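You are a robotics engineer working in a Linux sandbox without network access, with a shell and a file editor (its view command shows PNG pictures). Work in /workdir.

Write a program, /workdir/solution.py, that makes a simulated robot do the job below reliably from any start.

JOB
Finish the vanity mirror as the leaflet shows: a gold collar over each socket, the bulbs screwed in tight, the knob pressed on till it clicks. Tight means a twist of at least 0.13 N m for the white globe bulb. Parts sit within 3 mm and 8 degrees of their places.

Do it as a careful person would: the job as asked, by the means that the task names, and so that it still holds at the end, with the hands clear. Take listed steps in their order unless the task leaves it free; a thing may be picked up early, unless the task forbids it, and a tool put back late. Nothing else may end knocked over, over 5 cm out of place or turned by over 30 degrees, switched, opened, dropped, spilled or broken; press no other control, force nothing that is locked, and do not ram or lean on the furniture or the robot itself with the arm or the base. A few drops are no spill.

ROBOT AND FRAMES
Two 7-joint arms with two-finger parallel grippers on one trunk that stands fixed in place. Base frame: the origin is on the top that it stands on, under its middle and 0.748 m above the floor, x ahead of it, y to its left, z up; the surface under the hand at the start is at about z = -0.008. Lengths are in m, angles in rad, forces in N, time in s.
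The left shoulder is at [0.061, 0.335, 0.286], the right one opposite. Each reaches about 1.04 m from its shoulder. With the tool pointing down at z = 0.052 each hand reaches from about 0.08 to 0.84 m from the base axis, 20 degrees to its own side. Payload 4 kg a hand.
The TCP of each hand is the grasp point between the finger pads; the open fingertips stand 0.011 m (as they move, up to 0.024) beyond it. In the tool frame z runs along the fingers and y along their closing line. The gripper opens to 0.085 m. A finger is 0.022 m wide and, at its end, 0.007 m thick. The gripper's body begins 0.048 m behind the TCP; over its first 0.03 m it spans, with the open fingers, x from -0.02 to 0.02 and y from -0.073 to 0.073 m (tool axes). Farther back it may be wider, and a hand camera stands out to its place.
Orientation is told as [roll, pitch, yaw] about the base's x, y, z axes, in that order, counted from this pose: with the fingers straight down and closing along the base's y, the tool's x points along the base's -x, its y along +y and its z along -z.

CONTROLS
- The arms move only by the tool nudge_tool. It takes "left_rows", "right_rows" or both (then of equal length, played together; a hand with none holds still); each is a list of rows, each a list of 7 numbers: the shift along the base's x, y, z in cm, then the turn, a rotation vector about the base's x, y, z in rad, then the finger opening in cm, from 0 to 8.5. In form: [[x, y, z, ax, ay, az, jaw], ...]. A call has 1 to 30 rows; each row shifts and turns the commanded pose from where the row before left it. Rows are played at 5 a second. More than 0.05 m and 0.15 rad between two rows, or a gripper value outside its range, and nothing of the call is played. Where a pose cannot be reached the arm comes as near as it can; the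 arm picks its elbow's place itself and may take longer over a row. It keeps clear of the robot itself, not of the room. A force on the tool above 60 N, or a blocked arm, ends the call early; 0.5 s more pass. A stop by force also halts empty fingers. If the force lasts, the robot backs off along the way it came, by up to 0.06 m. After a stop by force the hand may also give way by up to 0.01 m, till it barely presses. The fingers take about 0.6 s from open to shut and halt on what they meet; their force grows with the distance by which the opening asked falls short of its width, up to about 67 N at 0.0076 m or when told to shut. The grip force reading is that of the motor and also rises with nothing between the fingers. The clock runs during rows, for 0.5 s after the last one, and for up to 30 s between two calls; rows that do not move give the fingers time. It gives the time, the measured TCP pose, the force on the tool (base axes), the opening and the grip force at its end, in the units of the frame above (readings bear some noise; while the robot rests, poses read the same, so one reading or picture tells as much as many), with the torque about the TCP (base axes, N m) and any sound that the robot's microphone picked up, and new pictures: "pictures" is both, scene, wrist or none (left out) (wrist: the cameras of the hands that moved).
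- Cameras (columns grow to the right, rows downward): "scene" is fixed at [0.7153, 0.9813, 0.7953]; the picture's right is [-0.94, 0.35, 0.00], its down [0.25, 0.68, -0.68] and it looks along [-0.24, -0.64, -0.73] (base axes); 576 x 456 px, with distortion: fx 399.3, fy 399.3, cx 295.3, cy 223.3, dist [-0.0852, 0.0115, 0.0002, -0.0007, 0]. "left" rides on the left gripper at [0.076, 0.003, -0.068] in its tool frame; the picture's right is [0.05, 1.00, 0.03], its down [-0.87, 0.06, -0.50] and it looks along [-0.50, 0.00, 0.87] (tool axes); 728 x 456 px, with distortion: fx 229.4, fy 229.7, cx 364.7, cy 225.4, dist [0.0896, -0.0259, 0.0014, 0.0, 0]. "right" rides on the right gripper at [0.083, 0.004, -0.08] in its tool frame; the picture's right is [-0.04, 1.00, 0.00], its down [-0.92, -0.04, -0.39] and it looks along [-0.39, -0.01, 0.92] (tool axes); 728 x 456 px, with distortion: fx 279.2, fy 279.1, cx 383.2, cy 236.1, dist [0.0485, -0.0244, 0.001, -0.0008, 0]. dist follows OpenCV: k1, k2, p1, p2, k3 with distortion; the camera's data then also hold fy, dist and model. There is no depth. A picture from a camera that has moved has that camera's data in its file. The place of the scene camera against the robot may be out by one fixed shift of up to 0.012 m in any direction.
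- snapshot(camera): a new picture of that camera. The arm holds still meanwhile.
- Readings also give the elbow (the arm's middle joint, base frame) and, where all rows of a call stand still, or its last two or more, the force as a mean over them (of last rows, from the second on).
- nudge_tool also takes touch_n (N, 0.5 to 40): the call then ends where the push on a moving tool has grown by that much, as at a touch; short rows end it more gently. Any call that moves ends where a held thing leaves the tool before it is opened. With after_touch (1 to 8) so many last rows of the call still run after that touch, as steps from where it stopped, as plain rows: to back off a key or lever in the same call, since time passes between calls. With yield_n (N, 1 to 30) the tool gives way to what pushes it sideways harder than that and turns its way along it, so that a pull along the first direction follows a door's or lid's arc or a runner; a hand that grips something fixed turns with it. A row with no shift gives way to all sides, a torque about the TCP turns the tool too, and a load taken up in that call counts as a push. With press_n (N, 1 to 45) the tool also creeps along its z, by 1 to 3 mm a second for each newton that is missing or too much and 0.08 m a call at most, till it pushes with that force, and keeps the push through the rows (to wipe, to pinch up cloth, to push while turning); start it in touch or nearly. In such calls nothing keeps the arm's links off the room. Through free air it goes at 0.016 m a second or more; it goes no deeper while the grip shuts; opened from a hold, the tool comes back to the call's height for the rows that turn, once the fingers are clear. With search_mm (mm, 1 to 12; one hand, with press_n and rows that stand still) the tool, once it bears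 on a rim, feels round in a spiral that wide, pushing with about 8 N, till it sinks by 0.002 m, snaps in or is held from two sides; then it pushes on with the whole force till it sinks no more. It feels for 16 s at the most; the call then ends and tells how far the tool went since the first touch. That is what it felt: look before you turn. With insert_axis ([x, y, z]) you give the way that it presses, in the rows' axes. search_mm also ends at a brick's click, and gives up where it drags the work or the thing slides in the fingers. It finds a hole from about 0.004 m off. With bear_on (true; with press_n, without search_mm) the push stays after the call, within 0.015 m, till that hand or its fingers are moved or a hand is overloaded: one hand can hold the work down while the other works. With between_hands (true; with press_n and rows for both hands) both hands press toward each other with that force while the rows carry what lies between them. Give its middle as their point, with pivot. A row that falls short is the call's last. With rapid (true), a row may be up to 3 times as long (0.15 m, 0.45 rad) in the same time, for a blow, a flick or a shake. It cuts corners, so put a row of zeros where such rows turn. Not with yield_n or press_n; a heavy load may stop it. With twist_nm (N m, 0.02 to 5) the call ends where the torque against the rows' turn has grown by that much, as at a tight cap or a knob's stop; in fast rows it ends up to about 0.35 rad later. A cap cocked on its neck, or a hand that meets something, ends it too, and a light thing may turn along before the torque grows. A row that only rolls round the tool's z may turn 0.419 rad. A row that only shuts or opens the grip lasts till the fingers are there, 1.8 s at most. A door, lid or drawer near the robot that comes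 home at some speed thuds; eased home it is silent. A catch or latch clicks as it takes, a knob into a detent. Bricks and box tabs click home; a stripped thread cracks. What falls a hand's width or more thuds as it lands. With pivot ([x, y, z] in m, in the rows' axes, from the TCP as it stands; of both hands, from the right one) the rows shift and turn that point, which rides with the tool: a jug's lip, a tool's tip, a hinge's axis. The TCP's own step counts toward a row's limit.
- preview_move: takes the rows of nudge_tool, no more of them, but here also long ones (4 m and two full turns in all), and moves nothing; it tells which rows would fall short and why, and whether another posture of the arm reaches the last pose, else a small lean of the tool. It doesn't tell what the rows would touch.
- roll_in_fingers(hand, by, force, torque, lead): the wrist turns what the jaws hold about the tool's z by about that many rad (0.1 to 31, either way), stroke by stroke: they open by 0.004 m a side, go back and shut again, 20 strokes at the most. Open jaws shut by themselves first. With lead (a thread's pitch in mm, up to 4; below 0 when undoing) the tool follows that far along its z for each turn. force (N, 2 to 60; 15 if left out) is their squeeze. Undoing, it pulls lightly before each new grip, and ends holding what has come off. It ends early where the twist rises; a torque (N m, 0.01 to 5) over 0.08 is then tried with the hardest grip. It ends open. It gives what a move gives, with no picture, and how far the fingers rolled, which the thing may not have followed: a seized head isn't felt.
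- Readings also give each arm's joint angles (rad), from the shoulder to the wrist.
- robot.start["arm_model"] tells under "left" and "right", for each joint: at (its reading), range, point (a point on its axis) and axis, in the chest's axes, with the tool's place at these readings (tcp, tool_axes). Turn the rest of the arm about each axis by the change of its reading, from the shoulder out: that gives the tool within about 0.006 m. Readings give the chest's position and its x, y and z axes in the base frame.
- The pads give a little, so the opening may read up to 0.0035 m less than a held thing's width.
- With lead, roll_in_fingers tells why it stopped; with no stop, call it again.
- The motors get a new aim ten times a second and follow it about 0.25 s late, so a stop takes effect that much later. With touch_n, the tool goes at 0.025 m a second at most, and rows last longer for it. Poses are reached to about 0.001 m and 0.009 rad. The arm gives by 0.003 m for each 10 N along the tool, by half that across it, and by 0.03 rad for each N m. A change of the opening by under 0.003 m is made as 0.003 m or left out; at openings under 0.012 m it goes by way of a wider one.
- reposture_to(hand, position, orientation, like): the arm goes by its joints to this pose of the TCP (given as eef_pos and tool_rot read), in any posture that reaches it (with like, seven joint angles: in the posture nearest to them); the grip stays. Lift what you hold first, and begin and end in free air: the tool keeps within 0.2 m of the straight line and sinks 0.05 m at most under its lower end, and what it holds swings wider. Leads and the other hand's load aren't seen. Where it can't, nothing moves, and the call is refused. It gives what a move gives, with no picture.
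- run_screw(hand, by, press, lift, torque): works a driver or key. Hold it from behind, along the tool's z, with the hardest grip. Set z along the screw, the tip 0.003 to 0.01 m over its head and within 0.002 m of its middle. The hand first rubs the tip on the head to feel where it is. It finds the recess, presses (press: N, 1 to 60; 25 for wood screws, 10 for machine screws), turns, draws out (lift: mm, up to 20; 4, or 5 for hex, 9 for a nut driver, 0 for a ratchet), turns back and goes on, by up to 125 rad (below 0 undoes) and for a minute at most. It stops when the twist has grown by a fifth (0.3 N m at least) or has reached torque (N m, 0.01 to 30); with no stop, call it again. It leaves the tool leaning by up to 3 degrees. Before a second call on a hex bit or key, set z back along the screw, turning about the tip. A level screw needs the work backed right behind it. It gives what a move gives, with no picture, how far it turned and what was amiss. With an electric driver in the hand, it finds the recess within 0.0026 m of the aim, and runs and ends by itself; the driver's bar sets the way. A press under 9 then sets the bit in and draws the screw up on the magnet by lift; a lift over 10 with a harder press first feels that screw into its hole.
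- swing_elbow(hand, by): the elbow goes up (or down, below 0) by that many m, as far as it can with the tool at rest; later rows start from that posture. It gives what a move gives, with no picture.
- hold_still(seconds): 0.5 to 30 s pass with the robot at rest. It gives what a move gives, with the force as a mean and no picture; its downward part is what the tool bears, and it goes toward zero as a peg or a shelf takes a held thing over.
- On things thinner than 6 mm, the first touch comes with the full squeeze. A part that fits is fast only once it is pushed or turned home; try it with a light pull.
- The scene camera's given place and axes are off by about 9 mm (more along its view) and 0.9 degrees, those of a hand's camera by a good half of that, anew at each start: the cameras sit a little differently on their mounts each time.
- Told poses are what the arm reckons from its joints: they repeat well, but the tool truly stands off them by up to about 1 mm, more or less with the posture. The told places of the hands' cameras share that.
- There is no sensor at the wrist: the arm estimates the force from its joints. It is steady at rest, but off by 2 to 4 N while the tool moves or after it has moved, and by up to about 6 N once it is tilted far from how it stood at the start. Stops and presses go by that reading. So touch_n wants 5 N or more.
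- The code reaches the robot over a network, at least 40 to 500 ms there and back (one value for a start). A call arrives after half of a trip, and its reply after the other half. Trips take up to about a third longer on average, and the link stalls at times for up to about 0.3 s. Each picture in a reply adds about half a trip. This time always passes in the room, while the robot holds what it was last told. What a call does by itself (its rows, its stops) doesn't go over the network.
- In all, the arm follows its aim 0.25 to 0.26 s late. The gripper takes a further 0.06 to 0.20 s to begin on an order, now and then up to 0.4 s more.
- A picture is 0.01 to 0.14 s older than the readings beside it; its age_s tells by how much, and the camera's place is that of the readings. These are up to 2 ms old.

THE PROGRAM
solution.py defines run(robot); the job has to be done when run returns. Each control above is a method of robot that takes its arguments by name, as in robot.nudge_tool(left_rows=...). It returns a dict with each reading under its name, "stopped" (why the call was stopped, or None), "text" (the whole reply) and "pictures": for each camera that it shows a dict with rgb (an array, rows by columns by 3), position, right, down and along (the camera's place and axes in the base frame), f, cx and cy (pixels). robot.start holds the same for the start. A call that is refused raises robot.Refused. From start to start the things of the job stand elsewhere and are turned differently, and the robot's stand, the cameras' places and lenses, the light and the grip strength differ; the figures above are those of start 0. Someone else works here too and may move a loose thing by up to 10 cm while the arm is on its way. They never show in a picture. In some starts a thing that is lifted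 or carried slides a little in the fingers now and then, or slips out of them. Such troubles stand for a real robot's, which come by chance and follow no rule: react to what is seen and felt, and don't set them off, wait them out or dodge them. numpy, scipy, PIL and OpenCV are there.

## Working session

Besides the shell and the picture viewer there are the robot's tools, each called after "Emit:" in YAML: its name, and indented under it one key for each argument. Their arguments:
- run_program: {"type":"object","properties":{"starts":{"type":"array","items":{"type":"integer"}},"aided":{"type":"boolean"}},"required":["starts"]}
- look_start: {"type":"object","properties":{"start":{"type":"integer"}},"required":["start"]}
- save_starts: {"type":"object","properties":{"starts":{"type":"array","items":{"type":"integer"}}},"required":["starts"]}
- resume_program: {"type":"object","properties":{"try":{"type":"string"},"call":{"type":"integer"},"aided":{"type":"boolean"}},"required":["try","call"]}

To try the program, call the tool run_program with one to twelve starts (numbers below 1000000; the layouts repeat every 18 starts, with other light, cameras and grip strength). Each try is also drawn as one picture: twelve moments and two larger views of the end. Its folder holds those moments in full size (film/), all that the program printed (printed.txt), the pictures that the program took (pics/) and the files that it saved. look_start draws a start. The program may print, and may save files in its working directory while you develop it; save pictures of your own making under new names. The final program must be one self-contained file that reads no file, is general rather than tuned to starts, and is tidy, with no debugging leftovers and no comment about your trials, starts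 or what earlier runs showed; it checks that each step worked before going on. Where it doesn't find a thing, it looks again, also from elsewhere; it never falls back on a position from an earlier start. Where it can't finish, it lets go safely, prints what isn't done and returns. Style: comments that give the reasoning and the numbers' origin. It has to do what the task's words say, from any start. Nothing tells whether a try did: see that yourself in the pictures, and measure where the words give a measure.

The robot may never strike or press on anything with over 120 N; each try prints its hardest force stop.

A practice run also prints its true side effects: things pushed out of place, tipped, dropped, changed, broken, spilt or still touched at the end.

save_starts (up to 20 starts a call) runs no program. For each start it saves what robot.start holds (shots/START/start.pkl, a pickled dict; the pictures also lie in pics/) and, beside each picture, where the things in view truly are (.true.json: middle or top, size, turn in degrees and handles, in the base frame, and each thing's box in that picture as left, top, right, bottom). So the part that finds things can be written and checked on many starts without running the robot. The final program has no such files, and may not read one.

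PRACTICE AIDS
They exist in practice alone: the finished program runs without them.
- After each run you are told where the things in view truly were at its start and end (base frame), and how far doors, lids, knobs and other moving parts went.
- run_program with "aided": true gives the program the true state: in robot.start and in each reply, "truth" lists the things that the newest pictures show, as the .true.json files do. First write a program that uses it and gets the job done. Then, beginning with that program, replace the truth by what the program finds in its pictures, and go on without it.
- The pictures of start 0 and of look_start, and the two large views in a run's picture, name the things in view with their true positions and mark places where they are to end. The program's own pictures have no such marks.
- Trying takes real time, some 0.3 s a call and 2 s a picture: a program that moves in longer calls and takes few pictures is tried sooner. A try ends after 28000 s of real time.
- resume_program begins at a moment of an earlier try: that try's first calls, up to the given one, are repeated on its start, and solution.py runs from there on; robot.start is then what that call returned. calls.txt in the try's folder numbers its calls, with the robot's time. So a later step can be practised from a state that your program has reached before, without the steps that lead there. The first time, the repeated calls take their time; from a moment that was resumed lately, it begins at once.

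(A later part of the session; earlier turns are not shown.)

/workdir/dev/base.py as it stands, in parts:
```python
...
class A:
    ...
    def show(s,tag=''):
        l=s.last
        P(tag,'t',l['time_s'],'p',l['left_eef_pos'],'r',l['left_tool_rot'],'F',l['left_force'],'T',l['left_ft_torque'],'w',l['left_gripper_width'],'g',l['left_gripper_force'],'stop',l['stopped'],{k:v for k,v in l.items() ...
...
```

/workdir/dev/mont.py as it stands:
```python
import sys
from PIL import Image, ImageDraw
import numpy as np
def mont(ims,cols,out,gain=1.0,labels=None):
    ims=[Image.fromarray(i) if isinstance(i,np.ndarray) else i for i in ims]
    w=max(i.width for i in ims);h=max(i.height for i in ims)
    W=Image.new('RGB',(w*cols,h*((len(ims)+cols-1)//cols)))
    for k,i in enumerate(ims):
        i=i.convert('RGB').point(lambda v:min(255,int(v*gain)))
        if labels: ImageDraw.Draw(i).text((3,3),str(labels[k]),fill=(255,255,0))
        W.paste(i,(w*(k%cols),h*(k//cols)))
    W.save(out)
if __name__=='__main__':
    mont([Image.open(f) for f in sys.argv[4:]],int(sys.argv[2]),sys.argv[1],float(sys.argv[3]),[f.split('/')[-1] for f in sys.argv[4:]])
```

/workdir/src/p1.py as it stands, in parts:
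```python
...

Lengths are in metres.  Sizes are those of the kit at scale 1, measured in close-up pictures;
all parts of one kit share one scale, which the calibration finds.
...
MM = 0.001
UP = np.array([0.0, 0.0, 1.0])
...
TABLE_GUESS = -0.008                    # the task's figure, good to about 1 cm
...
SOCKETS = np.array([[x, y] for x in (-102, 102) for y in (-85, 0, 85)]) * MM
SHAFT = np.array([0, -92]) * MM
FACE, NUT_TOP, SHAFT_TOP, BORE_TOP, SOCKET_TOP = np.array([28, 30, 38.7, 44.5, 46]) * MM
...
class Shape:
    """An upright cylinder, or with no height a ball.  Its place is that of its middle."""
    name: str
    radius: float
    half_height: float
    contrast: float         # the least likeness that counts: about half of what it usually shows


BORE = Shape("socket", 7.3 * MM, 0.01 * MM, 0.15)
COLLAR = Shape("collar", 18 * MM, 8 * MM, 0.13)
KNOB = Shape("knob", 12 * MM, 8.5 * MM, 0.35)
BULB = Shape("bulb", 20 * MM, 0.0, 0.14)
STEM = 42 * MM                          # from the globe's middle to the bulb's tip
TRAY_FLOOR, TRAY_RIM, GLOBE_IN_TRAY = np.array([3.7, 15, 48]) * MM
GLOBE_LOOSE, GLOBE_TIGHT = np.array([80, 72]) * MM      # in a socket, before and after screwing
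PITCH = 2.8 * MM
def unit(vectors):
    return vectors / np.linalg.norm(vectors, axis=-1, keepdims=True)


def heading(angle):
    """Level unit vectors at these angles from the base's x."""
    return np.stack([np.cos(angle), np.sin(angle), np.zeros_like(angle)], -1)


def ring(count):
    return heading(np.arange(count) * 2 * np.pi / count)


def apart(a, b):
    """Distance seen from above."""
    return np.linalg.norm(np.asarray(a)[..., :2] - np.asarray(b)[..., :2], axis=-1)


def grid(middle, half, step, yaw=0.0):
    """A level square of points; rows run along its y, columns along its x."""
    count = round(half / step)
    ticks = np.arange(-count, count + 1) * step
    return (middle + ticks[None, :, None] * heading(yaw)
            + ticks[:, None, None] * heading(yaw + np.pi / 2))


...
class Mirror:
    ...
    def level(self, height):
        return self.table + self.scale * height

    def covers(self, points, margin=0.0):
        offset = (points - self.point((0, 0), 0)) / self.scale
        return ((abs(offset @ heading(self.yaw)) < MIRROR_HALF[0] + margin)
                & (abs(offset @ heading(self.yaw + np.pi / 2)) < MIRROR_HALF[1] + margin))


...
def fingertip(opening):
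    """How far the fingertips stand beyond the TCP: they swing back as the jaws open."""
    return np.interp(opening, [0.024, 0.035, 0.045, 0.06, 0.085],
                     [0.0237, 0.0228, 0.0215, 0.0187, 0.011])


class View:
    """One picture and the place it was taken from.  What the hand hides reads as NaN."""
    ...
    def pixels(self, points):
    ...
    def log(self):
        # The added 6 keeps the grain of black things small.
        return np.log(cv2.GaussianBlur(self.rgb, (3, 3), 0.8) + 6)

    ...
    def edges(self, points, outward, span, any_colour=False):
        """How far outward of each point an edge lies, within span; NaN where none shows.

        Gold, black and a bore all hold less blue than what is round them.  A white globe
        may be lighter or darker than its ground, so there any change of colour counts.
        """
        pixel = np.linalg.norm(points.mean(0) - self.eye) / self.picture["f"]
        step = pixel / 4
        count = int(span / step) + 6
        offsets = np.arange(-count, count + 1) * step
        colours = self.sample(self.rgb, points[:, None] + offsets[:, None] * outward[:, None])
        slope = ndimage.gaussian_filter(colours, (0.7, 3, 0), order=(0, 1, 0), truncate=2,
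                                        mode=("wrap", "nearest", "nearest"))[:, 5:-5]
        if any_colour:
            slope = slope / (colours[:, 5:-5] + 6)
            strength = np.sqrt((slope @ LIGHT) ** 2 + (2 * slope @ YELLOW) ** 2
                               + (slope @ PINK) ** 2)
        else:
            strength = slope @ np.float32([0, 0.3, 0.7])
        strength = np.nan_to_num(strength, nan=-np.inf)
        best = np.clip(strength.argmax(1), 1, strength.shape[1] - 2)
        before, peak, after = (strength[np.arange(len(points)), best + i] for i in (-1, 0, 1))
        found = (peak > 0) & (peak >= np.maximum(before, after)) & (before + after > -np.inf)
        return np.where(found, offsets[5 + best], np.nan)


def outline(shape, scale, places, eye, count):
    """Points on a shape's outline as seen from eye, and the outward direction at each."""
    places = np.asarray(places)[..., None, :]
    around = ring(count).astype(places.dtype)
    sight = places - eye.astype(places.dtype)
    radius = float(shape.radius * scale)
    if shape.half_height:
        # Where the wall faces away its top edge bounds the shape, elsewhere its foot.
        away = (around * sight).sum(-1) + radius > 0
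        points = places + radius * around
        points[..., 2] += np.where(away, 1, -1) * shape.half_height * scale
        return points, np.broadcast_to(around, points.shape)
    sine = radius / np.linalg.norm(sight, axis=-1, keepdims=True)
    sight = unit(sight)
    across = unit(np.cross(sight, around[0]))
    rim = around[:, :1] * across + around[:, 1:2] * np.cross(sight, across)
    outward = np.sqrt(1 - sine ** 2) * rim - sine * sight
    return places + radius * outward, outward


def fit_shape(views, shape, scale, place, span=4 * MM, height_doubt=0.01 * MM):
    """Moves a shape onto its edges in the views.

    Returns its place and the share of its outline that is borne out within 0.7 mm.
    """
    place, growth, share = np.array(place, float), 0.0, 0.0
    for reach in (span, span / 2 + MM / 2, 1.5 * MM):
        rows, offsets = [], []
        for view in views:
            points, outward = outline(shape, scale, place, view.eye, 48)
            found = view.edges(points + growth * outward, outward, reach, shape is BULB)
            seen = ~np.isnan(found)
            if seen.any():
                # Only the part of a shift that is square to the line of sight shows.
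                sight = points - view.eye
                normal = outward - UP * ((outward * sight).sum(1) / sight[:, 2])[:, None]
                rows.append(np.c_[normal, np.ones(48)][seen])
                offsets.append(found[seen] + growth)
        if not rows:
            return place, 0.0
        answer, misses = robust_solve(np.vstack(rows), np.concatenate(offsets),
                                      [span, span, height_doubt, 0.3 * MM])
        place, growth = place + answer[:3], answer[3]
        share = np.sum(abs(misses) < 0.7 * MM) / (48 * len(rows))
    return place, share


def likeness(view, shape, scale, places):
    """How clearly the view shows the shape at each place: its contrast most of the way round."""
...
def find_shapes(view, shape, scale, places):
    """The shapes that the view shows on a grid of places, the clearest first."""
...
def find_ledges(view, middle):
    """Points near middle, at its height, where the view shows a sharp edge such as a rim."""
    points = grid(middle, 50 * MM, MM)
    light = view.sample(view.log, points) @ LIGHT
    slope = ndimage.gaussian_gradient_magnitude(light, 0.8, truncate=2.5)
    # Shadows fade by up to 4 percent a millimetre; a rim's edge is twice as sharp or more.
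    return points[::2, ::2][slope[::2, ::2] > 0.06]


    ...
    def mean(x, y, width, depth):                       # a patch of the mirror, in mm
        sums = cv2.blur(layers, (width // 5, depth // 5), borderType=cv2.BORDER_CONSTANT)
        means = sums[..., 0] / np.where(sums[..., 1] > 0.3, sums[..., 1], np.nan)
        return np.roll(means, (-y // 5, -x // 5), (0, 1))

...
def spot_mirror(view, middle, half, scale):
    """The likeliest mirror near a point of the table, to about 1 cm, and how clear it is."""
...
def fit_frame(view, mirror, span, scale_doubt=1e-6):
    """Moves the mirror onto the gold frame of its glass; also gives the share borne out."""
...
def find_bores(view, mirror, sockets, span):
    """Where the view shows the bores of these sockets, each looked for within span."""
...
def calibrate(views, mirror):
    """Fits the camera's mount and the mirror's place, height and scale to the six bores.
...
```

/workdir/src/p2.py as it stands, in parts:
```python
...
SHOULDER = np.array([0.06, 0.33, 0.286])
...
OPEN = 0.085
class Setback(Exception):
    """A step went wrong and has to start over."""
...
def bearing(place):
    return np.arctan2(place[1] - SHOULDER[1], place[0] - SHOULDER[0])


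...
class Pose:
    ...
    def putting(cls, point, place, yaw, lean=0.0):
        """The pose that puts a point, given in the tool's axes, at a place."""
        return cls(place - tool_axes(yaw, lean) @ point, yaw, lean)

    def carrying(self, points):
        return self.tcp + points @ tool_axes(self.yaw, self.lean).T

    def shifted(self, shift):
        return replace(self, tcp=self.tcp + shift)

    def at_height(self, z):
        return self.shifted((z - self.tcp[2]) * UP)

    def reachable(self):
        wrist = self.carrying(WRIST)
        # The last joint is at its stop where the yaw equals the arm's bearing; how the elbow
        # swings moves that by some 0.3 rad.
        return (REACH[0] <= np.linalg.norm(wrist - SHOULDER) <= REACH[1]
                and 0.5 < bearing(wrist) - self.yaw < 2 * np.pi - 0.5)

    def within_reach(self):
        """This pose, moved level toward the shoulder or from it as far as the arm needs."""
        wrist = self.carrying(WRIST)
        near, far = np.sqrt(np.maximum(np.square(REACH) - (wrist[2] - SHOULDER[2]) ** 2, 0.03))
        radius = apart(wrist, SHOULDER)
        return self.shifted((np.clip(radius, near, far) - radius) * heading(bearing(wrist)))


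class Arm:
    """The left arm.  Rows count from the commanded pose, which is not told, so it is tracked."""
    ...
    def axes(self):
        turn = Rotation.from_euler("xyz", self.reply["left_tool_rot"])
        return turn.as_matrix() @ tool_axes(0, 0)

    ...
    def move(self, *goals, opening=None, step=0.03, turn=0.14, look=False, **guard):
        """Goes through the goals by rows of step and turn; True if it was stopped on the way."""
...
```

```bash
cd /workdir && python3 - <<'E'
s=open('src/p1.py').read()
s=s.replace('''    half_height: float
    contrast:''','''    half_height: float
    bevel: float
    contrast:''')
s=s.replace('''BORE = Shape("socket", 7.3 * MM, 0.01 * MM, 0.15)
COLLAR = Shape("collar", 18 * MM, 8 * MM, 0.13)
KNOB = Shape("knob", 12 * MM, 8.5 * MM, 0.35)
BULB = Shape("bulb", 20 * MM, 0.0, 0.14)''','''BORE = Shape("socket", 7.3 * MM, 0.0, 0.0, 0.15)
COLLAR = Shape("collar", 17.9 * MM, 8 * MM, 1.5 * MM, 0.13)
KNOB = Shape("knob", 11.8 * MM, 8.5 * MM, 0.5 * MM, 0.35)
BULB = Shape("bulb", 20.3 * MM, 20.3 * MM, 0.0, 0.14)''')
s=s.replace("An upright cylinder, or with no height a ball.","An upright cylinder; of a bulb, the globe.")
s=s.replace("    if shape.half_height:\n","    if shape is not BULB:\n").replace("np.where(away, 1, -1) * shape.half_height * scale","np.where(away, 1, -1) * (shape.half_height - shape.bevel) * scale")
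s=s.replace('''        strength = np.nan_to_num(strength, nan=-np.inf)
        best = np.clip(strength.argmax(1), 1, strength.shape[1] - 2)
        before, peak, after = (strength[np.arange(len(points)), best + i] for i in (-1, 0, 1))
        found = (peak > 0) & (peak >= np.maximum(before, after)) & (before + after > -np.inf)
        return np.where(found, offsets[5 + best], np.nan)''','''        best = np.clip(np.nan_to_num(strength).argmax(1), 1, strength.shape[1] - 2)
        before, peak, after = (strength[np.arange(len(points)), best + i] for i in (-1, 0, 1))
        found = (peak > 0) & (peak > before) & (peak >= after)
        bend = np.where(found, 2 * peak - before - after, np.nan)
        return offsets[5 + best] + step * (after - before) / (2 * bend)''')
s=s.replace("[span, span, height_doubt, 0.3 * MM])","[span, span, height_doubt, MM])").replace("slope[::2, ::2] > 0.06","slope[::2, ::2] > 0.05")
open('src/p1.py','w').write(s)
E
cat > src/p3.py <<'E'


def clearance(pose, points, obstacles):
    """The least gap between points of the hand and obstacles: posts of x, y, top, radius."""
    points = pose.carrying(points)[:, None]
    return np.maximum(apart(points, obstacles) - obstacles[:, 3],
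                      points[..., 2] - obstacles[:, 2]).min()


def posts(tops, radius):
    tops = np.reshape(tops, (-1, 3))
    return np.c_[tops, np.full(len(tops), radius)]


# ---------------------------------------------------------------------------------- the job

YAWS = np.radians(np.arange(-400, 60, 5))
LEANS = np.linspace(-0.45, 0.45, 19)


class Job:
    def __init__(self, robot):
        self.robot = robot
        self.arm = Arm(robot)
        self.mirror = None
        self.camera = (self.arm.view().eye - self.arm.tcp) @ self.arm.axes      # tool's axes
        self.loose = {COLLAR: [], KNOB: [], BULB: []}       # where parts were last seen
        self.seated = set()                                 # (shape, socket) that are on
        self.hang = 0.03                                    # how far things stand under the TCP

    # What is where

    def seat(self, shape, socket):
        """Where the middle of a part belongs."""
        if shape is KNOB:
            return self.mirror.point(SHAFT, NUT_TOP + KNOB.half_height)
        height = GLOBE_LOOSE if shape is BULB else FACE + COLLAR.half_height
        return self.mirror.point(SOCKETS[socket], height)

    def obstacles(self, but=None):
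        """The mirror and all known parts as posts, leaving out what stands at but."""
        scale = self.mirror.scale
        parts = [(shape, place) for shape, places in self.loose.items() for place in places]
        parts += [(shape, self.seat(shape, socket)) for shape, socket in self.seated]
        things = [posts(place + shape.half_height * scale * UP, shape.radius * scale)
                  for shape, place in parts if but is None or apart(place, but) > 15 * MM]
        face = np.mgrid[-120:121:15, -110:111:13.75].reshape(2, -1).T * MM
        return np.vstack(things + [posts(self.mirror.point(face, FACE), 11 * MM * scale),
                                   posts(self.mirror.point(SOCKETS, SOCKET_TOP), 11 * MM * scale)])

    def hand_points(self, opening):
        """The corners of fingers, links and camera that would touch first, in the tool's axes."""
        tip, pad = fingertip(opening), opening / 2
        fingers = [[x * half, side * (pad + out), tip - back]
                   for half, out, back in np.array([[11, 0, 0], [11, 3.5, 0], [11, 7, 0],
                                                    [13, 15, 19], [18, 28, 42]]) * MM
                   for x in np.linspace(-1, 1, 7) for side in (-1, 1)]
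        return np.vstack([fingers, grid(self.camera + 0.02 * UP, 0.03, 0.015).reshape(-1, 3)])

    # Getting about

    def choose(self, poses, lift=0.0, opening=None, obstacles=None):
        """The reachable pose with room enough and the least lean and turning, and its room."""
        def cost(pose):
            return 8 * MM * abs(pose.lean) + 0.3 * MM * abs(pose.yaw - self.arm.aim.yaw)

        enough = 5 * MM
        best, best_score, best_room = None, -np.inf, 0.0
        for pose in sorted(poses, key=cost):
            if enough - cost(pose) <= best_score:
                break
            if pose.reachable() and pose.shifted(lift * UP).reachable():
                room = enough
                if obstacles is not None:
                    room = min(room, clearance(pose, self.hand_points(opening), obstacles))
                if room - cost(pose) > best_score:
                    best, best_score, best_room = pose, room - cost(pose), room
        if best is None:
            raise Setback("out of reach")
        return best, best_room

    def travel(self, goal, **options):
        """Goes to a pose by way of a height at which fingers and load pass over everything."""
        safe = self.obstacles()[:, 2].max() + 12 * MM + self.hang if self.mirror else 0.0
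        corners = [pose.at_height(safe) for pose in (self.arm.aim, goal) if pose.tcp[2] < safe]
        self.arm.move(*(pose.within_reach() for pose in corners), goal, **options)

    def look_at(self, place, distance, yaws=YAWS, leans=LEANS):
        """A view with place in the middle of what the fingers leave free of the picture."""
        point = self.camera + distance * unit(np.array([-0.15, 0, 1]))
        pose, _ = self.choose([Pose.putting(point, place, yaw, lean)
                               for yaw in yaws for lean in leans])
        self.travel(pose, look=True)
        return self.arm.view()

    def overviews(self, place):
        """Views from high up and two sides; each shows the table 0.4 m to left and right."""
        for turn in (1.2, 2.8):
            yield self.look_at(place, 0.38, [bearing(place) - turn])

    # Finding the mirror

    def first_views(self):
        yield self.arm.view()
        yield View(self.robot.snapshot(camera="scene")["pictures"]["scene"])
        for angle in (0.3, 1.0, -0.3):
            yield from self.overviews(SHOULDER * [1, 1, 0] + 0.48 * heading(angle))

    def find_mirror(self):
        middle = np.array([*SHOULDER[:2], TABLE_GUESS]) + 0.4 * heading(0.0)
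        for view in self.first_views():
            guess, score = spot_mirror(view, middle, 0.6, 1.0)
            if score > 0.12 and self.measure_mirror(guess.point((0, 0), 0)):
                return
        raise Setback("the mirror was not found")

    def measure_mirror(self, middle):
        """Calibrates on the mirror that seems to lie at middle, and notes the parts round it."""
        views = list(self.overviews(middle + FACE * UP))
        guess, score = spot_mirror(views[-1], middle, 0.35, 1.0)
        if score < 0.12:
            return False
        guess, _ = fit_frame(views[-1], guess, 16 * MM, 0.1)
        face = guess.point((0, 0), SOCKET_TOP)
        for turn, lean in ((2.8, 0.45), (4.4, 0.45), (4.4, 0), (2.8, 0), (1.2, 0), (1.2, 0.45)):
            views.append(self.look_at(face, 0.22, [bearing(face) - turn], LEANS[LEANS >= lean]))
        result = calibrate(views, guess)
        if result is None:
            return False
        self.mirror, self.arm.mount = result
        self.camera = (self.arm.view().eye - self.arm.tcp) @ self.arm.axes
        self.note_parts(views[:2], face, 0.5)
        return True

    def track_mirror(self, view):
        """Follows the mirror, which slides at a touch; gives the bores that the view shows."""
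        mirror, share = fit_frame(view, self.mirror, 8 * MM)
        if share < 0.3:
            mirror = self.mirror
        empty = [socket for socket in range(6) if (BULB, socket) not in self.seated]
        bores = find_bores(view, mirror, empty, 8 * MM)
        if bores:
            seen = np.array(list(bores.values()))
            model = mirror.point(SOCKETS[list(bores)], BORE_TOP)
            a, b = model - model.mean(0), seen - seen.mean(0)
            mirror = replace(mirror, yaw=mirror.yaw + np.arctan2(np.cross(a, b)[:, 2].sum(),
                                                                 (a * b).sum() + 1e-9))
            dx, dy, _ = (seen - mirror.point(SOCKETS[list(bores)], BORE_TOP)).mean(0)
            mirror = replace(mirror, x=mirror.x + dx, y=mirror.y + dy)
        self.mirror = mirror
        return bores

    def survey(self):
        """Finds the mirror and the loose parts anew."""
        middle = self.mirror.point((0, 0), 0)
        views = list(self.overviews(middle))
        guess, score = max((spot_mirror(view, middle, 0.4, self.mirror.scale) for view in views),
                           key=lambda pair: pair[1])
        if score > 0.08:
            self.mirror, _ = fit_frame(views[-1], guess, 12 * MM)
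            self.track_mirror(views[-1])
        self.note_parts(views, middle, 0.5)

    # Finding parts

    def resting_places(self, shape, middle, half):
        """A grid of the places round middle where such a part could lie."""
        places = grid(middle, half, 2 * MM)
        ground = np.where(self.mirror.covers(places), FACE, TRAY_FLOOR)
        height = GLOBE_IN_TRAY if shape is BULB else ground + shape.half_height
        places[..., 2] = self.mirror.level(height)
        return places

    def note_parts(self, views, middle, radius):
        """Replaces what is known of the loose parts round middle by what the views show."""
        scale = self.mirror.scale
        for shape, known in self.loose.items():
            places = self.resting_places(shape, middle, radius)
            found = [pair for view in views for pair in find_shapes(view, shape, scale, places)]
            unseen = [place for place in known if apart(place, middle) > radius or all(
                np.isnan(likeness(view, shape, scale, place[None])[0]) for view in views)]
            taken = [self.seat(*part) for part in self.seated]
            fresh = []
            for place in [place for _, place in sorted(found, key=lambda p: -p[0])] + unseen:
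                if all(apart(place, other) > 1.5 * shape.radius for other in fresh + taken):
                    fresh.append(place)
            count = (1 if shape is KNOB else 6) - sum(part[0] is shape for part in self.seated)
            self.loose[shape] = fresh[:count]

    # Picking up

    def grasps(self, shape, place, opening, gap=2 * MM):
        """Poses that hold the part: a globe in the pads' middle, others to gap over the ground."""
        for lean in LEANS:
            if shape is BULB:
                point, goal = 10 * MM * UP, place
            else:
                point = fingertip(opening) * UP
                goal = place + UP * (gap + 11 * MM * abs(np.sin(lean))
                                     - shape.half_height * self.mirror.scale)
            yield from (Pose.putting(point, goal, yaw, lean) for yaw in YAWS)

    def pick(self, shape):
        """Grips the handiest loose part of this shape; gives its place in the tool's axes."""
        arm, scale = self.arm, self.mirror.scale
        width = 2 * shape.radius * scale
        opening = width + (10 * MM if shape is BULB else 7 * MM)
        if not self.loose[shape]:
            raise Setback(f"no loose {shape.name} is in sight")
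        place = min(self.loose[shape], key=lambda place: abs(apart(place, SHOULDER) - 0.5))
        above = self.look_at(place, 0.2)
        self.note_parts([above], place, 0.12)
        if not self.loose[shape]:
            raise Setback(f"the {shape.name} is gone")
        place = min(self.loose[shape], key=lambda other: apart(other, place))

        obstacles = self.obstacles(but=place)
        if shape is not BULB:
            ledges = find_ledges(above, np.array([*place[:2], self.mirror.level(TRAY_RIM)]))
            for other, others in self.loose.items():
                for spot in others:
                    ledges = ledges[apart(ledges, spot) > other.radius * scale + 5 * MM]
            obstacles = np.vstack([obstacles, posts(ledges, 0.0)])
        obstacles = obstacles[apart(obstacles, place) < 0.15]
        grasp, room = self.choose(self.grasps(shape, place, opening), 0.1, opening, obstacles)

        self.travel(grasp.shifted((shape.half_height + 22 * MM) * UP), opening=opening, look=True)
        near = arm.view()
        found, share = fit_shape([above, near], shape, scale, place, 3 * MM, 5 * MM)
        if share < 0.55 or not likeness(near, shape, scale, found[None])[0] > shape.contrast:
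            raise Setback(f"the {shape.name} is not where it was seen")
        if abs(found[2] - place[2]) < 2.2 * MM:
            found, _ = fit_shape([near], shape, scale, place, 3 * MM)
        grasp = grasp.shifted(found - place)
        if arm.move(grasp.at_height(arm.aim.tcp[2] - 5 * MM), grasp, step=3 * MM, touch_n=6):
            raise Setback(f"the fingers met something beside the {shape.name}")
        arm.move(opening=width - 8 * MM, look=True)
        if abs(arm.width - width + MM) > 2.5 * MM:
            raise Setback(f"the fingers did not close on the {shape.name}")
        self.loose[shape] = [other for other in self.loose[shape] if other is not place]
        return (found - arm.tcp) @ arm.axes * [1, 0, 1]

    # Putting on

    def put_on(self, shape, socket, held):
        """Carries the held part to its seat and lowers it on by touch."""
        arm, scale = self.arm, self.mirror.scale
        width = 2 * shape.radius * scale
        foot = scale * (STEM if shape is BULB else shape.half_height)
        self.hang = held[2] + foot
        seat = self.seat(shape, socket)
        inward = unit((self.mirror.point((0, 0), 0) - seat) * [1, 1, 0])
        yaws = [yaw for yaw in YAWS if -heading(yaw) @ inward > 0.6]
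        pose, _ = self.choose([Pose.putting(held, seat, yaw, arm.aim.lean) for yaw in yaws],
                              0.06, width + 8 * MM, self.obstacles(but=seat))
        entry = self.mirror.level(SHAFT_TOP if shape is KNOB else SOCKET_TOP) + foot - seat[2]
        arm.move(arm.aim.shifted(25 * MM * UP), step=8 * MM)
        self.travel(pose.shifted((entry + 45 * MM) * UP), look=True)
        if arm.width < width - 4 * MM:
            raise Setback(f"the {shape.name} slipped out of the fingers")
        view = arm.view()
        bores = self.track_mirror(view)
        if not bores or shape is not KNOB and socket not in bores:
            raise Setback("the socket is not where it was seen")
        seat = self.seat(shape, socket)
        if shape is not KNOB:
            seat[:2] = bores[socket][:2]
        held = self.find_held(view, shape, held)
        pose = Pose.putting(held, seat, pose.yaw, pose.lean)
        stride = {COLLAR: 1.2 * MM, KNOB: 0.7 * MM, BULB: 2.5 * MM}[shape]
        for offset in np.vstack([np.zeros(3), ring(6), 2 * ring(10)]) * stride:
            goal = pose.shifted(offset)
            arm.move(goal.shifted((entry + 3 * MM) * UP), step=15 * MM)
            arm.move(goal.shifted((entry + 2 * MM) * UP), goal.shifted(MM * UP),
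                     step=1.5 * MM, touch_n=6)
            if arm.tcp[2] - goal.tcp[2] < 3.5 * MM:
                break
        else:
            raise Setback(f"the {shape.name} does not go on")
        arm.move(opening=width + 8 * MM)
        self.hang = 0.03
        self.seated.add((shape, socket))

    def find_held(self, view, shape, held):
        tcp, tool, _ = view.hand
        place, share = fit_shape([view], shape, self.mirror.scale, tcp + tool @ held, 3 * MM)
        return (place - tcp) @ tool if share > 0.25 else held

    def check_seated(self, shape, socket):
        self.arm.move(self.arm.aim.shifted(0.05 * UP), look=True)
        view = self.arm.view()
        self.track_mirror(view)
        seat = self.seat(shape, socket)
        place, share = fit_shape([view], shape, self.mirror.scale, seat)
        if share < 0.5 or apart(place, seat) > 2.5 * MM:
            self.seated.discard((shape, socket))
            raise Setback(f"the {shape.name} does not sit right")
        return place

    def press_knob(self):
        arm = self.arm
        top = self.seat(KNOB, None) + KNOB.half_height * self.mirror.scale * UP
        pose, _ = self.choose([Pose.putting(fingertip(0) * UP, top, yaw) for yaw in YAWS])
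        self.travel(pose.shifted(15 * MM * UP), opening=0.0)
        arm.move(pose.shifted(-2 * MM * UP), step=1.5 * MM, touch_n=6)
        while "heard" not in arm.reply and arm.push < 48:
            arm.move(arm.aim.shifted(-2 * MM * UP), step=MM)
            if arm.tcp[2] < pose.tcp[2] - 8 * MM:
                break
        clicked = "heard" in arm.reply
        arm.move(pose.shifted(15 * MM * UP), step=10 * MM)
        if not clicked:
            raise Setback("the knob did not click")

    def screw_in(self, socket):
        arm, scale = self.arm, self.mirror.scale
        width = 2 * BULB.radius * scale
        globe = self.check_seated(BULB, socket)
        turned = 0.0

        def pose(yaw, press=0.0):
            sunk = min(turned / (2 * np.pi) * PITCH, GLOBE_LOOSE - GLOBE_TIGHT) * scale
            return Pose.putting((10 * MM - sunk - press) * UP, globe, yaw)

        first = bearing(globe) - 0.55
        arm.move(pose(first).at_height(arm.aim.tcp[2]), opening=width + 10 * MM)
        arm.move(pose(first), step=4 * MM, touch_n=8)
        free = 2.2 * 2 * np.pi
        while turned < 5 * 2 * np.pi:
            if turned < free:
                stroke = min(5.2, free - turned + 0.01)
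                arm.move(opening=width - 6 * MM)
                turned += stroke
                arm.move(arm.aim, replace(arm.aim, yaw=first - stroke).at_height(pose(0).tcp[2]),
                         turn=0.4, look=True)
            else:
                arm.move(opening=0.0)
                arm.move(pose(first, 9 * MM), step=3 * MM)
                for part in range(1, 6):
                    turned += 1
                    if arm.move(pose(first - part, 9 * MM), turn=0.035, twist_nm=0.25, look=True):
                        arm.move(pose(arm.aim.yaw, 9 * MM), step=3 * MM)
                        for _ in range(3):
                            arm.move(pose(arm.aim.yaw - 0.02, 9 * MM))
                        arm.move(pose(arm.aim.yaw + 0.02), step=3 * MM)
                        arm.move(opening=width + 10 * MM)
                        arm.move(arm.aim.shifted(0.05 * UP), look=True)
                        return
                arm.move(pose(arm.aim.yaw), step=3 * MM)
            arm.move(opening=width + 10 * MM)
            arm.move(arm.aim, replace(arm.aim, yaw=first), turn=0.4)
        raise Setback("the bulb does not get tight")

    def fit(self, shape, socket):
        if (shape, socket) not in self.seated:
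            self.put_on(shape, socket, self.pick(shape))
        if shape is BULB:
            self.screw_in(socket)
        else:
            self.check_seated(shape, socket)
        if shape is KNOB:
            self.press_knob()

    def recover(self):
        self.arm.move(opening=min(OPEN, self.arm.width + 7 * MM))
        self.hang = 0.03
        self.survey()

    def finish(self):
        self.find_mirror()
        steps = [(COLLAR, s) for s in range(6)] + [(KNOB, None)] + [(BULB, s) for s in range(6)]
        for shape, socket in steps:
            for _ in range(3):
                try:
                    self.fit(shape, socket)
                    break
                except Setback as setback:
                    print(setback)
                    self.recover()
        self.survey()


def run(robot):
    Job(robot).finish()
E
cat > dev/wrap.py <<'E'


# ======================= dev wrapper (not part of the final program)
import pickle, traceback, functools, time as _time
np.set_printoptions(precision=4, suppress=True, linewidth=220)
_f=open('dbg.txt','w'); _log=[]; _stack=[]; _J=[None]
def P(*a): print(len(_log),*a,file=_f,flush=True)
class _Robot:
    def __init__(s,r): s._r=r; s.start=r.start; s.Refused=r.Refused; s.truth=r.start.get('truth'); s.last=r.start; s.keep('start',{},r.start)
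    def keep(s,name,k,rep):
        j=_J[0]; d={x:v for x,v in rep.items() if x not in('text','arm_model') and not x.startswith(('right','chest'))}
        _log.append(dict(name=name,args=k,rep=d,stack=list(_stack),mirror=None if j is None or j.mirror is None else tuple(vars(j.mirror).values()),mount=None if j is None else j.arm.mount))
    def __getattr__(s,name):
        def call(**k):
            rep=getattr(s._r,name)(**k); s.keep(name,k,rep)
            if rep.get('pictures') and rep.get('truth'): s.truth=rep['truth']
            if name=='nudge_tool':
                s.last=rep
                if rep['stopped'] or 'heard' in rep or any('reach' in x for x in rep): P('   !',_stack[-1:],rep['stopped'],rep.get('heard'),[x for x in rep if 'reach' in x],rep['left_force'],rep['left_ft_torque'][2])
            return rep
        return call
def _short(v):
    if isinstance(v,Shape): return v.name
    if isinstance(v,(View,)): return 'V'
    if isinstance(v,(list,tuple)): return [_short(x) for x in v][:4]
    if isinstance(v,np.ndarray): return str(np.round(v*1e3,1)) if v.size<7 else 'arr'
    if isinstance(v,dict): return list(v)
    if isinstance(v,Pose): return '%s y%.2f l%.2f'%(np.round(v.tcp*1e3,1),v.yaw,v.lean)
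    if isinstance(v,float): return float('%.4g'%v)
    return v if isinstance(v,(int,str,type(None))) else type(v).__name__
def _trace(cls,name,show=True):
    f=getattr(cls,name,None)
    if f is None: return
    @functools.wraps(f)
    def g(self,*a,**k):
        _J[0]=self; _stack.append(name)
        try:
            r=f(self,*a,**k)
            if show: P(' '*len(_stack)+name,*[_short(x) for x in a],'->',_short(r),'t=%.0f'%self.arm.reply['time_s'])
            return r
        except Setback as e:
            if not getattr(e,'told',0): P('SETBACK',_stack,e); e.told=1
            raise
        finally: _stack.pop()
    setattr(cls,name,g)
for _n in [n for n,v in vars(Job).items() if callable(v) and n[0]!='_' and n not in 'seat obstacles hand_points resting_places grasps overviews first_views width foot'.split()]:
    _trace(Job,_n,_n not in('travel','look_at','note_parts','track_mirror'))
_run=run
def run(robot):
    try: _run(_Robot(robot))
    except Exception: P(traceback.format_exc()); raise
    finally:
        P('cpu',_time.process_time())
        for e in _log:
            for c,p in list(e['rep'].get('pictures',{}).items()):
                e['rep']['pictures']={**e['rep']['pictures'],c:{**p,'rgb':cv2.imencode('.png',p['rgb'])[1]}}
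        pickle.dump(_log,open('log.pkl','wb'))
E
cat > mk.sh <<'E'
#!/bin/bash
# mk.sh final | dev [extra files]
cd /workdir
cat src/p1.py src/p2.py src/p3.py > src/sol.py
if [ "$1" = final ]; then cp src/sol.py solution.py; else shift; cat src/sol.py dev/wrap.py "$@" > solution.py; fi
python3 -c "import ast;ast.parse(open('solution.py').read())" && wc -l src/sol.py
E
chmod +x mk.sh; ./mk.sh dev
```

```text
929 src/sol.py
```

Emit:
run_program:
  starts: [2]
  aided: true

```text
start 2: the program crashed; ended at 1115 s after 367 calls; force stops 0; side effects: none; picture: runs/011_start2/film.png
truly, at the start (base frame, m): pink vanity mirror middle [0.538, 0.468, 0.022], turned -133.0 degrees; gold bulb collar middle [0.595, 0.751, 0.011], turned 81.0 degrees; gold bulb collar middle [0.659, 0.712, 0.011], turned -93.0 degrees; gold bulb collar middle [0.723, 0.647, 0.011], turned -41.0 degrees; gold bulb collar middle [0.556, 0.7, 0.011], turned 103.0 degrees; gold bulb collar middle [0.61, 0.646, 0.011], turned 122.0 degrees; gold bulb collar middle [0.685, 0.604, 0.011], turned 121.0 degrees; white globe bulb middle [0.28, 0.416, 0.036], turned 127.0 degrees; white globe bulb middle [0.342, 0.366, 0.036], turned -130.0 degrees; white globe bulb middle [0.405, 0.315, 0.036], turned 28.0 degrees; white globe bulb middle [0.238, 0.365, 0.036], turned -40.0 degrees; white globe bulb middle [0.301, 0.314, 0.036], turned -128.0 degrees; white globe bulb middle [0.363, 0.263, 0.036], turned -49.0 degrees; black dimmer knob middle [0.527, 0.753, 0.011], turned -62.0 degrees; purple pyjama t-shirt middle [0.272, 0.079, 0.029], its own corners (two of the hem, then the upper outer ends) [[0.306, -0.027, 0.005], [0.168, 0.05, 0.005], [0.219, 0.047, 0.018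], [0.35, 0.057, 0.004]], the middle of its top edge [0.223, 0.141, 0.004], 22% lying open; blue collar tray middle [0.617, 0.693, 0.005], turned -126.0 degrees
truly, at the end (base frame, m): pink vanity mirror middle [0.546, 0.471, 0.022], turned -135.0 degrees; gold bulb collar middle [0.601, 0.762, 0.011], turned 82.0 degrees; gold bulb collar middle [0.665, 0.723, 0.011], turned -92.0 degrees; gold bulb collar middle [0.731, 0.662, 0.011], turned -40.0 degrees; gold bulb collar middle [0.593, 0.705, 0.011], turned 106.0 degrees; gold bulb collar middle [0.617, 0.658, 0.011], turned 119.0 degrees; gold bulb collar middle [0.694, 0.618, 0.011], turned 123.0 degrees; white globe bulb middle [0.473, 0.399, 0.061], turned 54.0 degrees; white globe bulb middle [0.68, 0.483, 0.063], turned -121.0 degrees; white globe bulb middle [0.559, 0.605, 0.061], turned -24.0 degrees; white globe bulb middle [0.238, 0.365, 0.036], turned -40.0 degrees; white globe bulb middle [0.413, 0.46, 0.061], turned 129.0 degrees; white globe bulb middle [0.619, 0.544, 0.062], turned -98.0 degrees; black dimmer knob middle [0.481, 0.537, 0.038], turned -63.0 degrees; grey bulb tray middle [0.322, 0.34, 0.01], turned -129.0 degrees; purple pyjama t-shirt middle [0.272, 0.079, 0.029], its own corners (two of the hem, then the upper outer ends) [[0.306, -0.027, 0.005], [0.168, 0.05, 0.005], [0.219, 0.047, 0.018], [0.35, 0.057, 0.004]], the middle of its top edge [0.223, 0.141, 0.004], 22% lying open
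the collar is not where it was seen
the fingers did not close on the collar
the fingers did not close on the collar
the fingers did not close on the collar
the collar is not where it was seen
the fingers did not close on the collar
the fingers did not close on the collar
the collar is not where it was seen
the collar is not where it was seen
the collar is not where it was seen
the fingers did not close on the collar
the fingers did not close on the collar
the fingers did not close on the collar
the fingers did not close on the collar
the fingers did not close on the collar
the fingers did not close on the collar
the fingers did not close on the collar
the fingers did not close on the collar
Traceback (most recent call last):
  File "solution.py", line 979, in run
    try: _run(_Robot(robot))
         ~~~~^^^^^^^^^^^^^^^
  File "solution.py", line 929, in run
    Job(robot).finish()
    ~~~~~~~~~~~~~~~~~^^
  File "solution.py", line 967, in g
    r=f(self,*a,**k)
  File "solution.py", line 920, in finish
    self.fit(shape, socket)
    ~~~~~~~~^^^^^^^^^^^^^^^
  File "solution.py", line 967, in g
    r=f(self,*a,**k)
  File "solution.py", line 901, in fit
    self.put_on(shape, socket, self.pick(shape))
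                               ~~~~~~~~~^^^^^^^
  File "solution.py", line 967, in g
    r=f(self,*a,**k)
  File "solution.py", line 770, in pick
    grasp, room = self.choose(self.grasps(shape, place, opening), 0.1, opening, obstacles)
                  ~~~~~~~~~~~^^^^^^^^^^^^^^^^^^^^^^^^^^^^^^^^^^^^^^^^^^^^^^^^^^^^^^^^^^^^^
  File "solution.py", line 967, in g
    r=f(self,*a,**k)
  File "solution.py", line 620, in choose
    room = min(room, clearance(pose, self.hand_points(opening), obstacles))
                     ~~~~~~~~~^^^^^^^^^^^^^^^^^^^^^^^^^^^^^^^^^^^^^^^^^^^^
  File "solution.py", line 552, in clearance
    points[..., 2] - obstacles[:, 2]).min()
                                      ~~~^^
ValueError: zero-size array to reduction operation minimum which has no identity
```

```bash
cd /workdir && cat > dev/lg.py <<'E'
import sys; sys.path[:0]=['/workdir/dev','/workdir/src']
import pickle, glob, warnings
from sol import *
from mont import mont
np.set_printoptions(precision=1,suppress=True,linewidth=220)
NAMES={COLLAR:'gold bulb collar',KNOB:'black dimmer knob',BULB:'white globe bulb'}
def load(run): return pickle.load(open(glob.glob(f'/workdir/runs/{run}/log.pkl')[0],'rb'))
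def axes(r): return Rotation.from_euler('xyz',r['left_tool_rot']).as_matrix()@np.diag([-1.,1,-1])
def view(e,cam='left'):
    r=e['rep']; p=dict(r['pictures'][cam]); p['rgb']=cv2.imdecode(p['rgb'],1)
    if cam!='left': return View(p)
    return View(p,np.zeros(6) if e['mount'] is None else e['mount'],(np.array(r['left_eef_pos']),axes(r),r['left_gripper_width']))
def haspic(e): return 'left' in e['rep'].get('pictures',{})
def things(e,name): return [t for t in e['rep'].get('truth',[]) if name in t['name']]
def near(e,name,p=None):
    T=things(e,name); p=e['rep']['left_eef_pos'] if p is None else p
    return min(T,key=lambda t:apart(t['centre'],p)) if T else None
def line(i,e):
    r=e['rep']
    if 'left_eef_pos' not in r: return f"{i} {e['name']}"
    return f"{i} {e['stack'][-1] if e['stack'] else ''} {np.array(r['left_eef_pos'])*1e3} y{r['left_tool_rot'][2]:.3f} F{np.array(r['left_force'])} T{r['left_ft_torque'][2]:.2f} w{r['left_gripper_width']*1e3:.1f} g{r['left_gripper_force']:.0f} {'STOP' if r['stopped'] else ''} {r.get('heard','')}"
def crop(v,X,half,size=300):
    u=v.pixels(np.array(X,float)); h=int(half/np.linalg.norm(X-v.eye)*v.picture['f'])
    im=cv2.resize(cv2.getRectSubPix(v.picture['rgb'],(2*h,2*h),tuple(map(float,u))),(size,size),interpolation=cv2.INTER_CUBIC)
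    return im,lambda P:(v.pixels(np.array(P,float))-u)*size/(2*h)+size/2-.5
def dots(im,uv,c=(255,0,0)):
    for q in np.reshape(uv,(-1,2)):
        if np.isfinite(q).all(): cv2.circle(im,tuple(np.int32(q.round())),1,c,-1)
E
head -12 runs/011_start2/dbg.txt; grep -n -A200 'pick knob' runs/011_start2/dbg.txt | grep -v choose | cut -c1-170 | head -24; cd dev; python3 - <<'E'
from lg import *
L=load('011_start2')
for i in range(9,32): print(line(i,L[i]))
E
```

```text
1      choose ['[468.5 556.7 298.3] y-0.92 l-0.45', '[477.1 545.6 303.6] y-0.92 l-0.40', '[485.8 534.2 308.1] y-0.92 l-0.35', '[494.6 522.7 311.9] y-0.92 l-0.30'] -> ['[548.9 451.7 319.3] y-0.92 l0.00', 0.005] t=0
2      choose ['[627.8 535.2 298.3] y-2.52 l-0.45', '[616.4 527.  303.6] y-2.52 l-0.40', '[604.8 518.6 308.1] y-2.52 l-0.35', '[593.  510.1 311.9] y-2.52 l-0.30'] -> ['[520.5 457.9 319.3] y-2.52 l0.00', 0.005] t=3
3      choose ['[458.4 412.  148.2] y-2.52 l0.45'] -> ['[458.4 412.  148.2] y-2.52 l0.45', 0.005] t=7
4      choose ['[485.6 554.2 148.2] y-4.12 l0.45'] -> ['[485.6 554.2 148.2] y-4.12 l0.45', 0.005] t=9
5      choose ['[517.6 507.  181.4] y-4.12 l0.00', '[513.7 512.8 179. ] y-4.12 l0.05', '[509.8 518.5 176.3] y-4.12 l0.10', '[506.  524.1 173.2] y-4.12 l0.15'] -> ['[517.6 507.  181.4] y-4.12 l0.00', 0.005] t=13
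6      choose ['[504.7 445.3 181.4] y-2.52 l0.00', '[499.  441.2 179. ] y-2.52 l0.05', '[493.4 437.2 176.3] y-2.52 l0.10', '[487.9 433.3 173.2] y-2.52 l0.15'] -> ['[504.7 445.3 181.4] y-2.52 l0.00', 0.005] t=15
7      choose ['[566.7 434.2 181.4] y-0.92 l0.00', '[571.  428.6 179. ] y-0.92 l0.05', '[575.1 423.2 176.3] y-0.92 l0.10', '[579.2 417.8 173.2] y-0.92 l0.15'] -> ['[566.7 434.2 181.4] y-0.92 l0.00', 0.005] t=18
8      choose ['[601.4 388.9 148.2] y-0.92 l0.45'] -> ['[601.4 388.9 148.2] y-0.92 l0.45', 0.005] t=22
9    measure_mirror [537.7 468.6  -8. ] -> True t=24
9   find_mirror -> None t=24
9      choose ['[546.9 708.6 141.9] y-6.98 l-0.45', '[552.  704.4 142.4] y-6.98 l-0.40', '[557.  700.2 142.6] y-6.98 l-0.35', '[562.1 695.9 142.4] y-6.98 l-0.30'] -> ['[582.9 663.2 134.6] y-0.96 l0.00', 0.005] t=24
10     choose generator 0.1 0.04323 arr -> ['[557.9 700.4  26.1] y-2.53 l0.00', 0.003447] t=30
139:129    pick knob -> [ 0.7  0.  17.5] t=513
141-131     find_held V knob [ 0.7  0.  17.5] -> [ 0.4 -0.  17.5] t=518
142-134    put_on knob None [ 0.7  0.  17.5] -> None t=522
143-135    check_seated knob None -> [470.8 531.1  37.5] t=524
145-137    ! ['press_knob'] stopped in row 12 (left hand): the force on the tool changed by as much as was asked; the commanded pose now lies on the row's line, as far al
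146-145    ! ['press_knob'] None snap [] [-8.0, -3.8, 30.4] 0.01
147-146    press_knob -> None t=538
148-146   fit knob None -> None t=538
151-150    pick bulb -> [ 0.1  0.  10.2] t=548
153-152     find_held V bulb [ 0.1  0.  10.2] -> [-0.1  0.5 10.2] t=553
154-155    put_on bulb 0 [ 0.1  0.  10.2] -> None t=558
155-156     check_seated bulb 0 -> [545.8 603.   79.5] t=559
156-188    ! ['screw_in'] stopped in row 10 (left hand): the torque grew by the amount asked; the commanded pose is now the measured one None [] [-0.4, 0.0, -0.7] -0.13
157-195    screw_in 0 -> None t=670
158-195   fit bulb 0 -> None t=670
161-199    pick bulb -> [ 0.6 -0.   9.8] t=681
163-202     find_held V bulb [ 0.6 -0.   9.8] -> [-0.2  0.2  9.8] t=691
164-205    put_on bulb 1 [ 0.6 -0.   9.8] -> None t=696
165-206     check_seated bulb 1 -> [609.5 546.5  79.5] t=697
166-228    ! ['screw_in'] stopped in row 5 (left hand): the torque grew by the amount asked; the commanded pose is now the measured one None [] [0.3, 0.2, 0.1] 0.08
167-235    screw_in 1 -> None t=774
168-235   fit bulb 1 -> None t=774
171-239    pick bulb -> [ 0.2 -0.  10.4] t=784
173-241     find_held V bulb [ 0.2 -0.  10.4] -> [ 0.6  0.4 10.4] t=790
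9 travel [582.3 663.8 134.8] y-0.962 F[-0.6 -0.1 -1.1] T-0.01 w85.2 g0  
10 travel [557.1 700.7  55.5] y-2.529 F[ 0.8  1.4 -0.1] T0.00 w43.7 g0  
11 recover [557.2 700.7  55.7] y-2.529 F[ 0.8  1.4 -0.1] T0.00 w50.4 g0  
12 travel [549.8 452.6 300.3] y-0.918 F[ 0.7  1.3 -0.4] T-0.07 w50.4 g0  
13 travel [524.3 457.3 300.3] y-2.517 F[ 1.   0.2 -0.4] T-0.05 w50.4 g0  
14 travel [572.5 620.7 133.4] y-2.533 F[0.6 0.7 0.1] T-0.02 w50.4 g0  
15 travel [610.  644.7  56.2] y2.533 F[ 0.4  1.8 -1.2] T-0.02 w43.7 g0  
16 pick [611.9 644.1  25.5] y2.533 F[-0.2  0.6 -1. ] T-0.02 w43.7 g0  
17 pick [611.9 644.1  26. ] y2.522 F[-0.4 -1.5 -0.5] T-0.13 w38.4 g41  
18 recover [612.6 644.   25.6] y2.531 F[0.1 0.2 0.4] T0.00 w45.6 g0  
19 travel [549.5 453.1 300.5] y-0.921 F[-0.1  0.5 -1.6] T-0.03 w45.6 g0  
20 travel [523.  457.7 300.8] y-2.516 F[ 0.7 -0.2  0.5] T-0.03 w45.6 g0  
21 travel [572.5 622.3 133.5] y-2.527 F[-0.1  0.3 -0.5] T-0.06 w45.6 g0  
22 travel [610.4 645.9  55.8] y2.527 F[-0.7  0.  -0.8] T-0.02 w42.4 g0  
23 pick [609.9 646.8  25.4] y2.527 F[-1.2  0.3  0.3] T0.10 w42.4 g0  
24 pick [610.1 646.6  25.7] y2.527 F[-0.9  0.8 -0.8] T0.02 w38.9 g42  
25 recover [610.1 646.6  25.7] y2.527 F[-1.1  0.6 -0.9] T0.05 w46.0 g0  
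26 travel [549.  453.3 301. ] y-0.921 F[-0.3 -1.2 -1.2] T-0.01 w46.0 g0  
27 travel [522.5 458.4 300.8] y-2.517 F[ 0.8  0.  -1. ] T0.04 w46.0 g0  
28 travel [572.8 622.8 133.9] y-2.527 F[-0.4  1.3 -0.8] T0.02 w46.0 g0  
29 travel [610.6 647.   56.2] y2.529 F[ 0.3  1.3 -0.2] T-0.02 w42.8 g0  
30 pick [610.8 647.6  25.7] y2.529 F[ 0.6 -0.1 -1. ] T-0.03 w42.8 g0  
31 pick [610.7 647.7  26.4] y2.529 F[-0.4 -0.2 -1.3] T-0.04 w38.9 g45  
```

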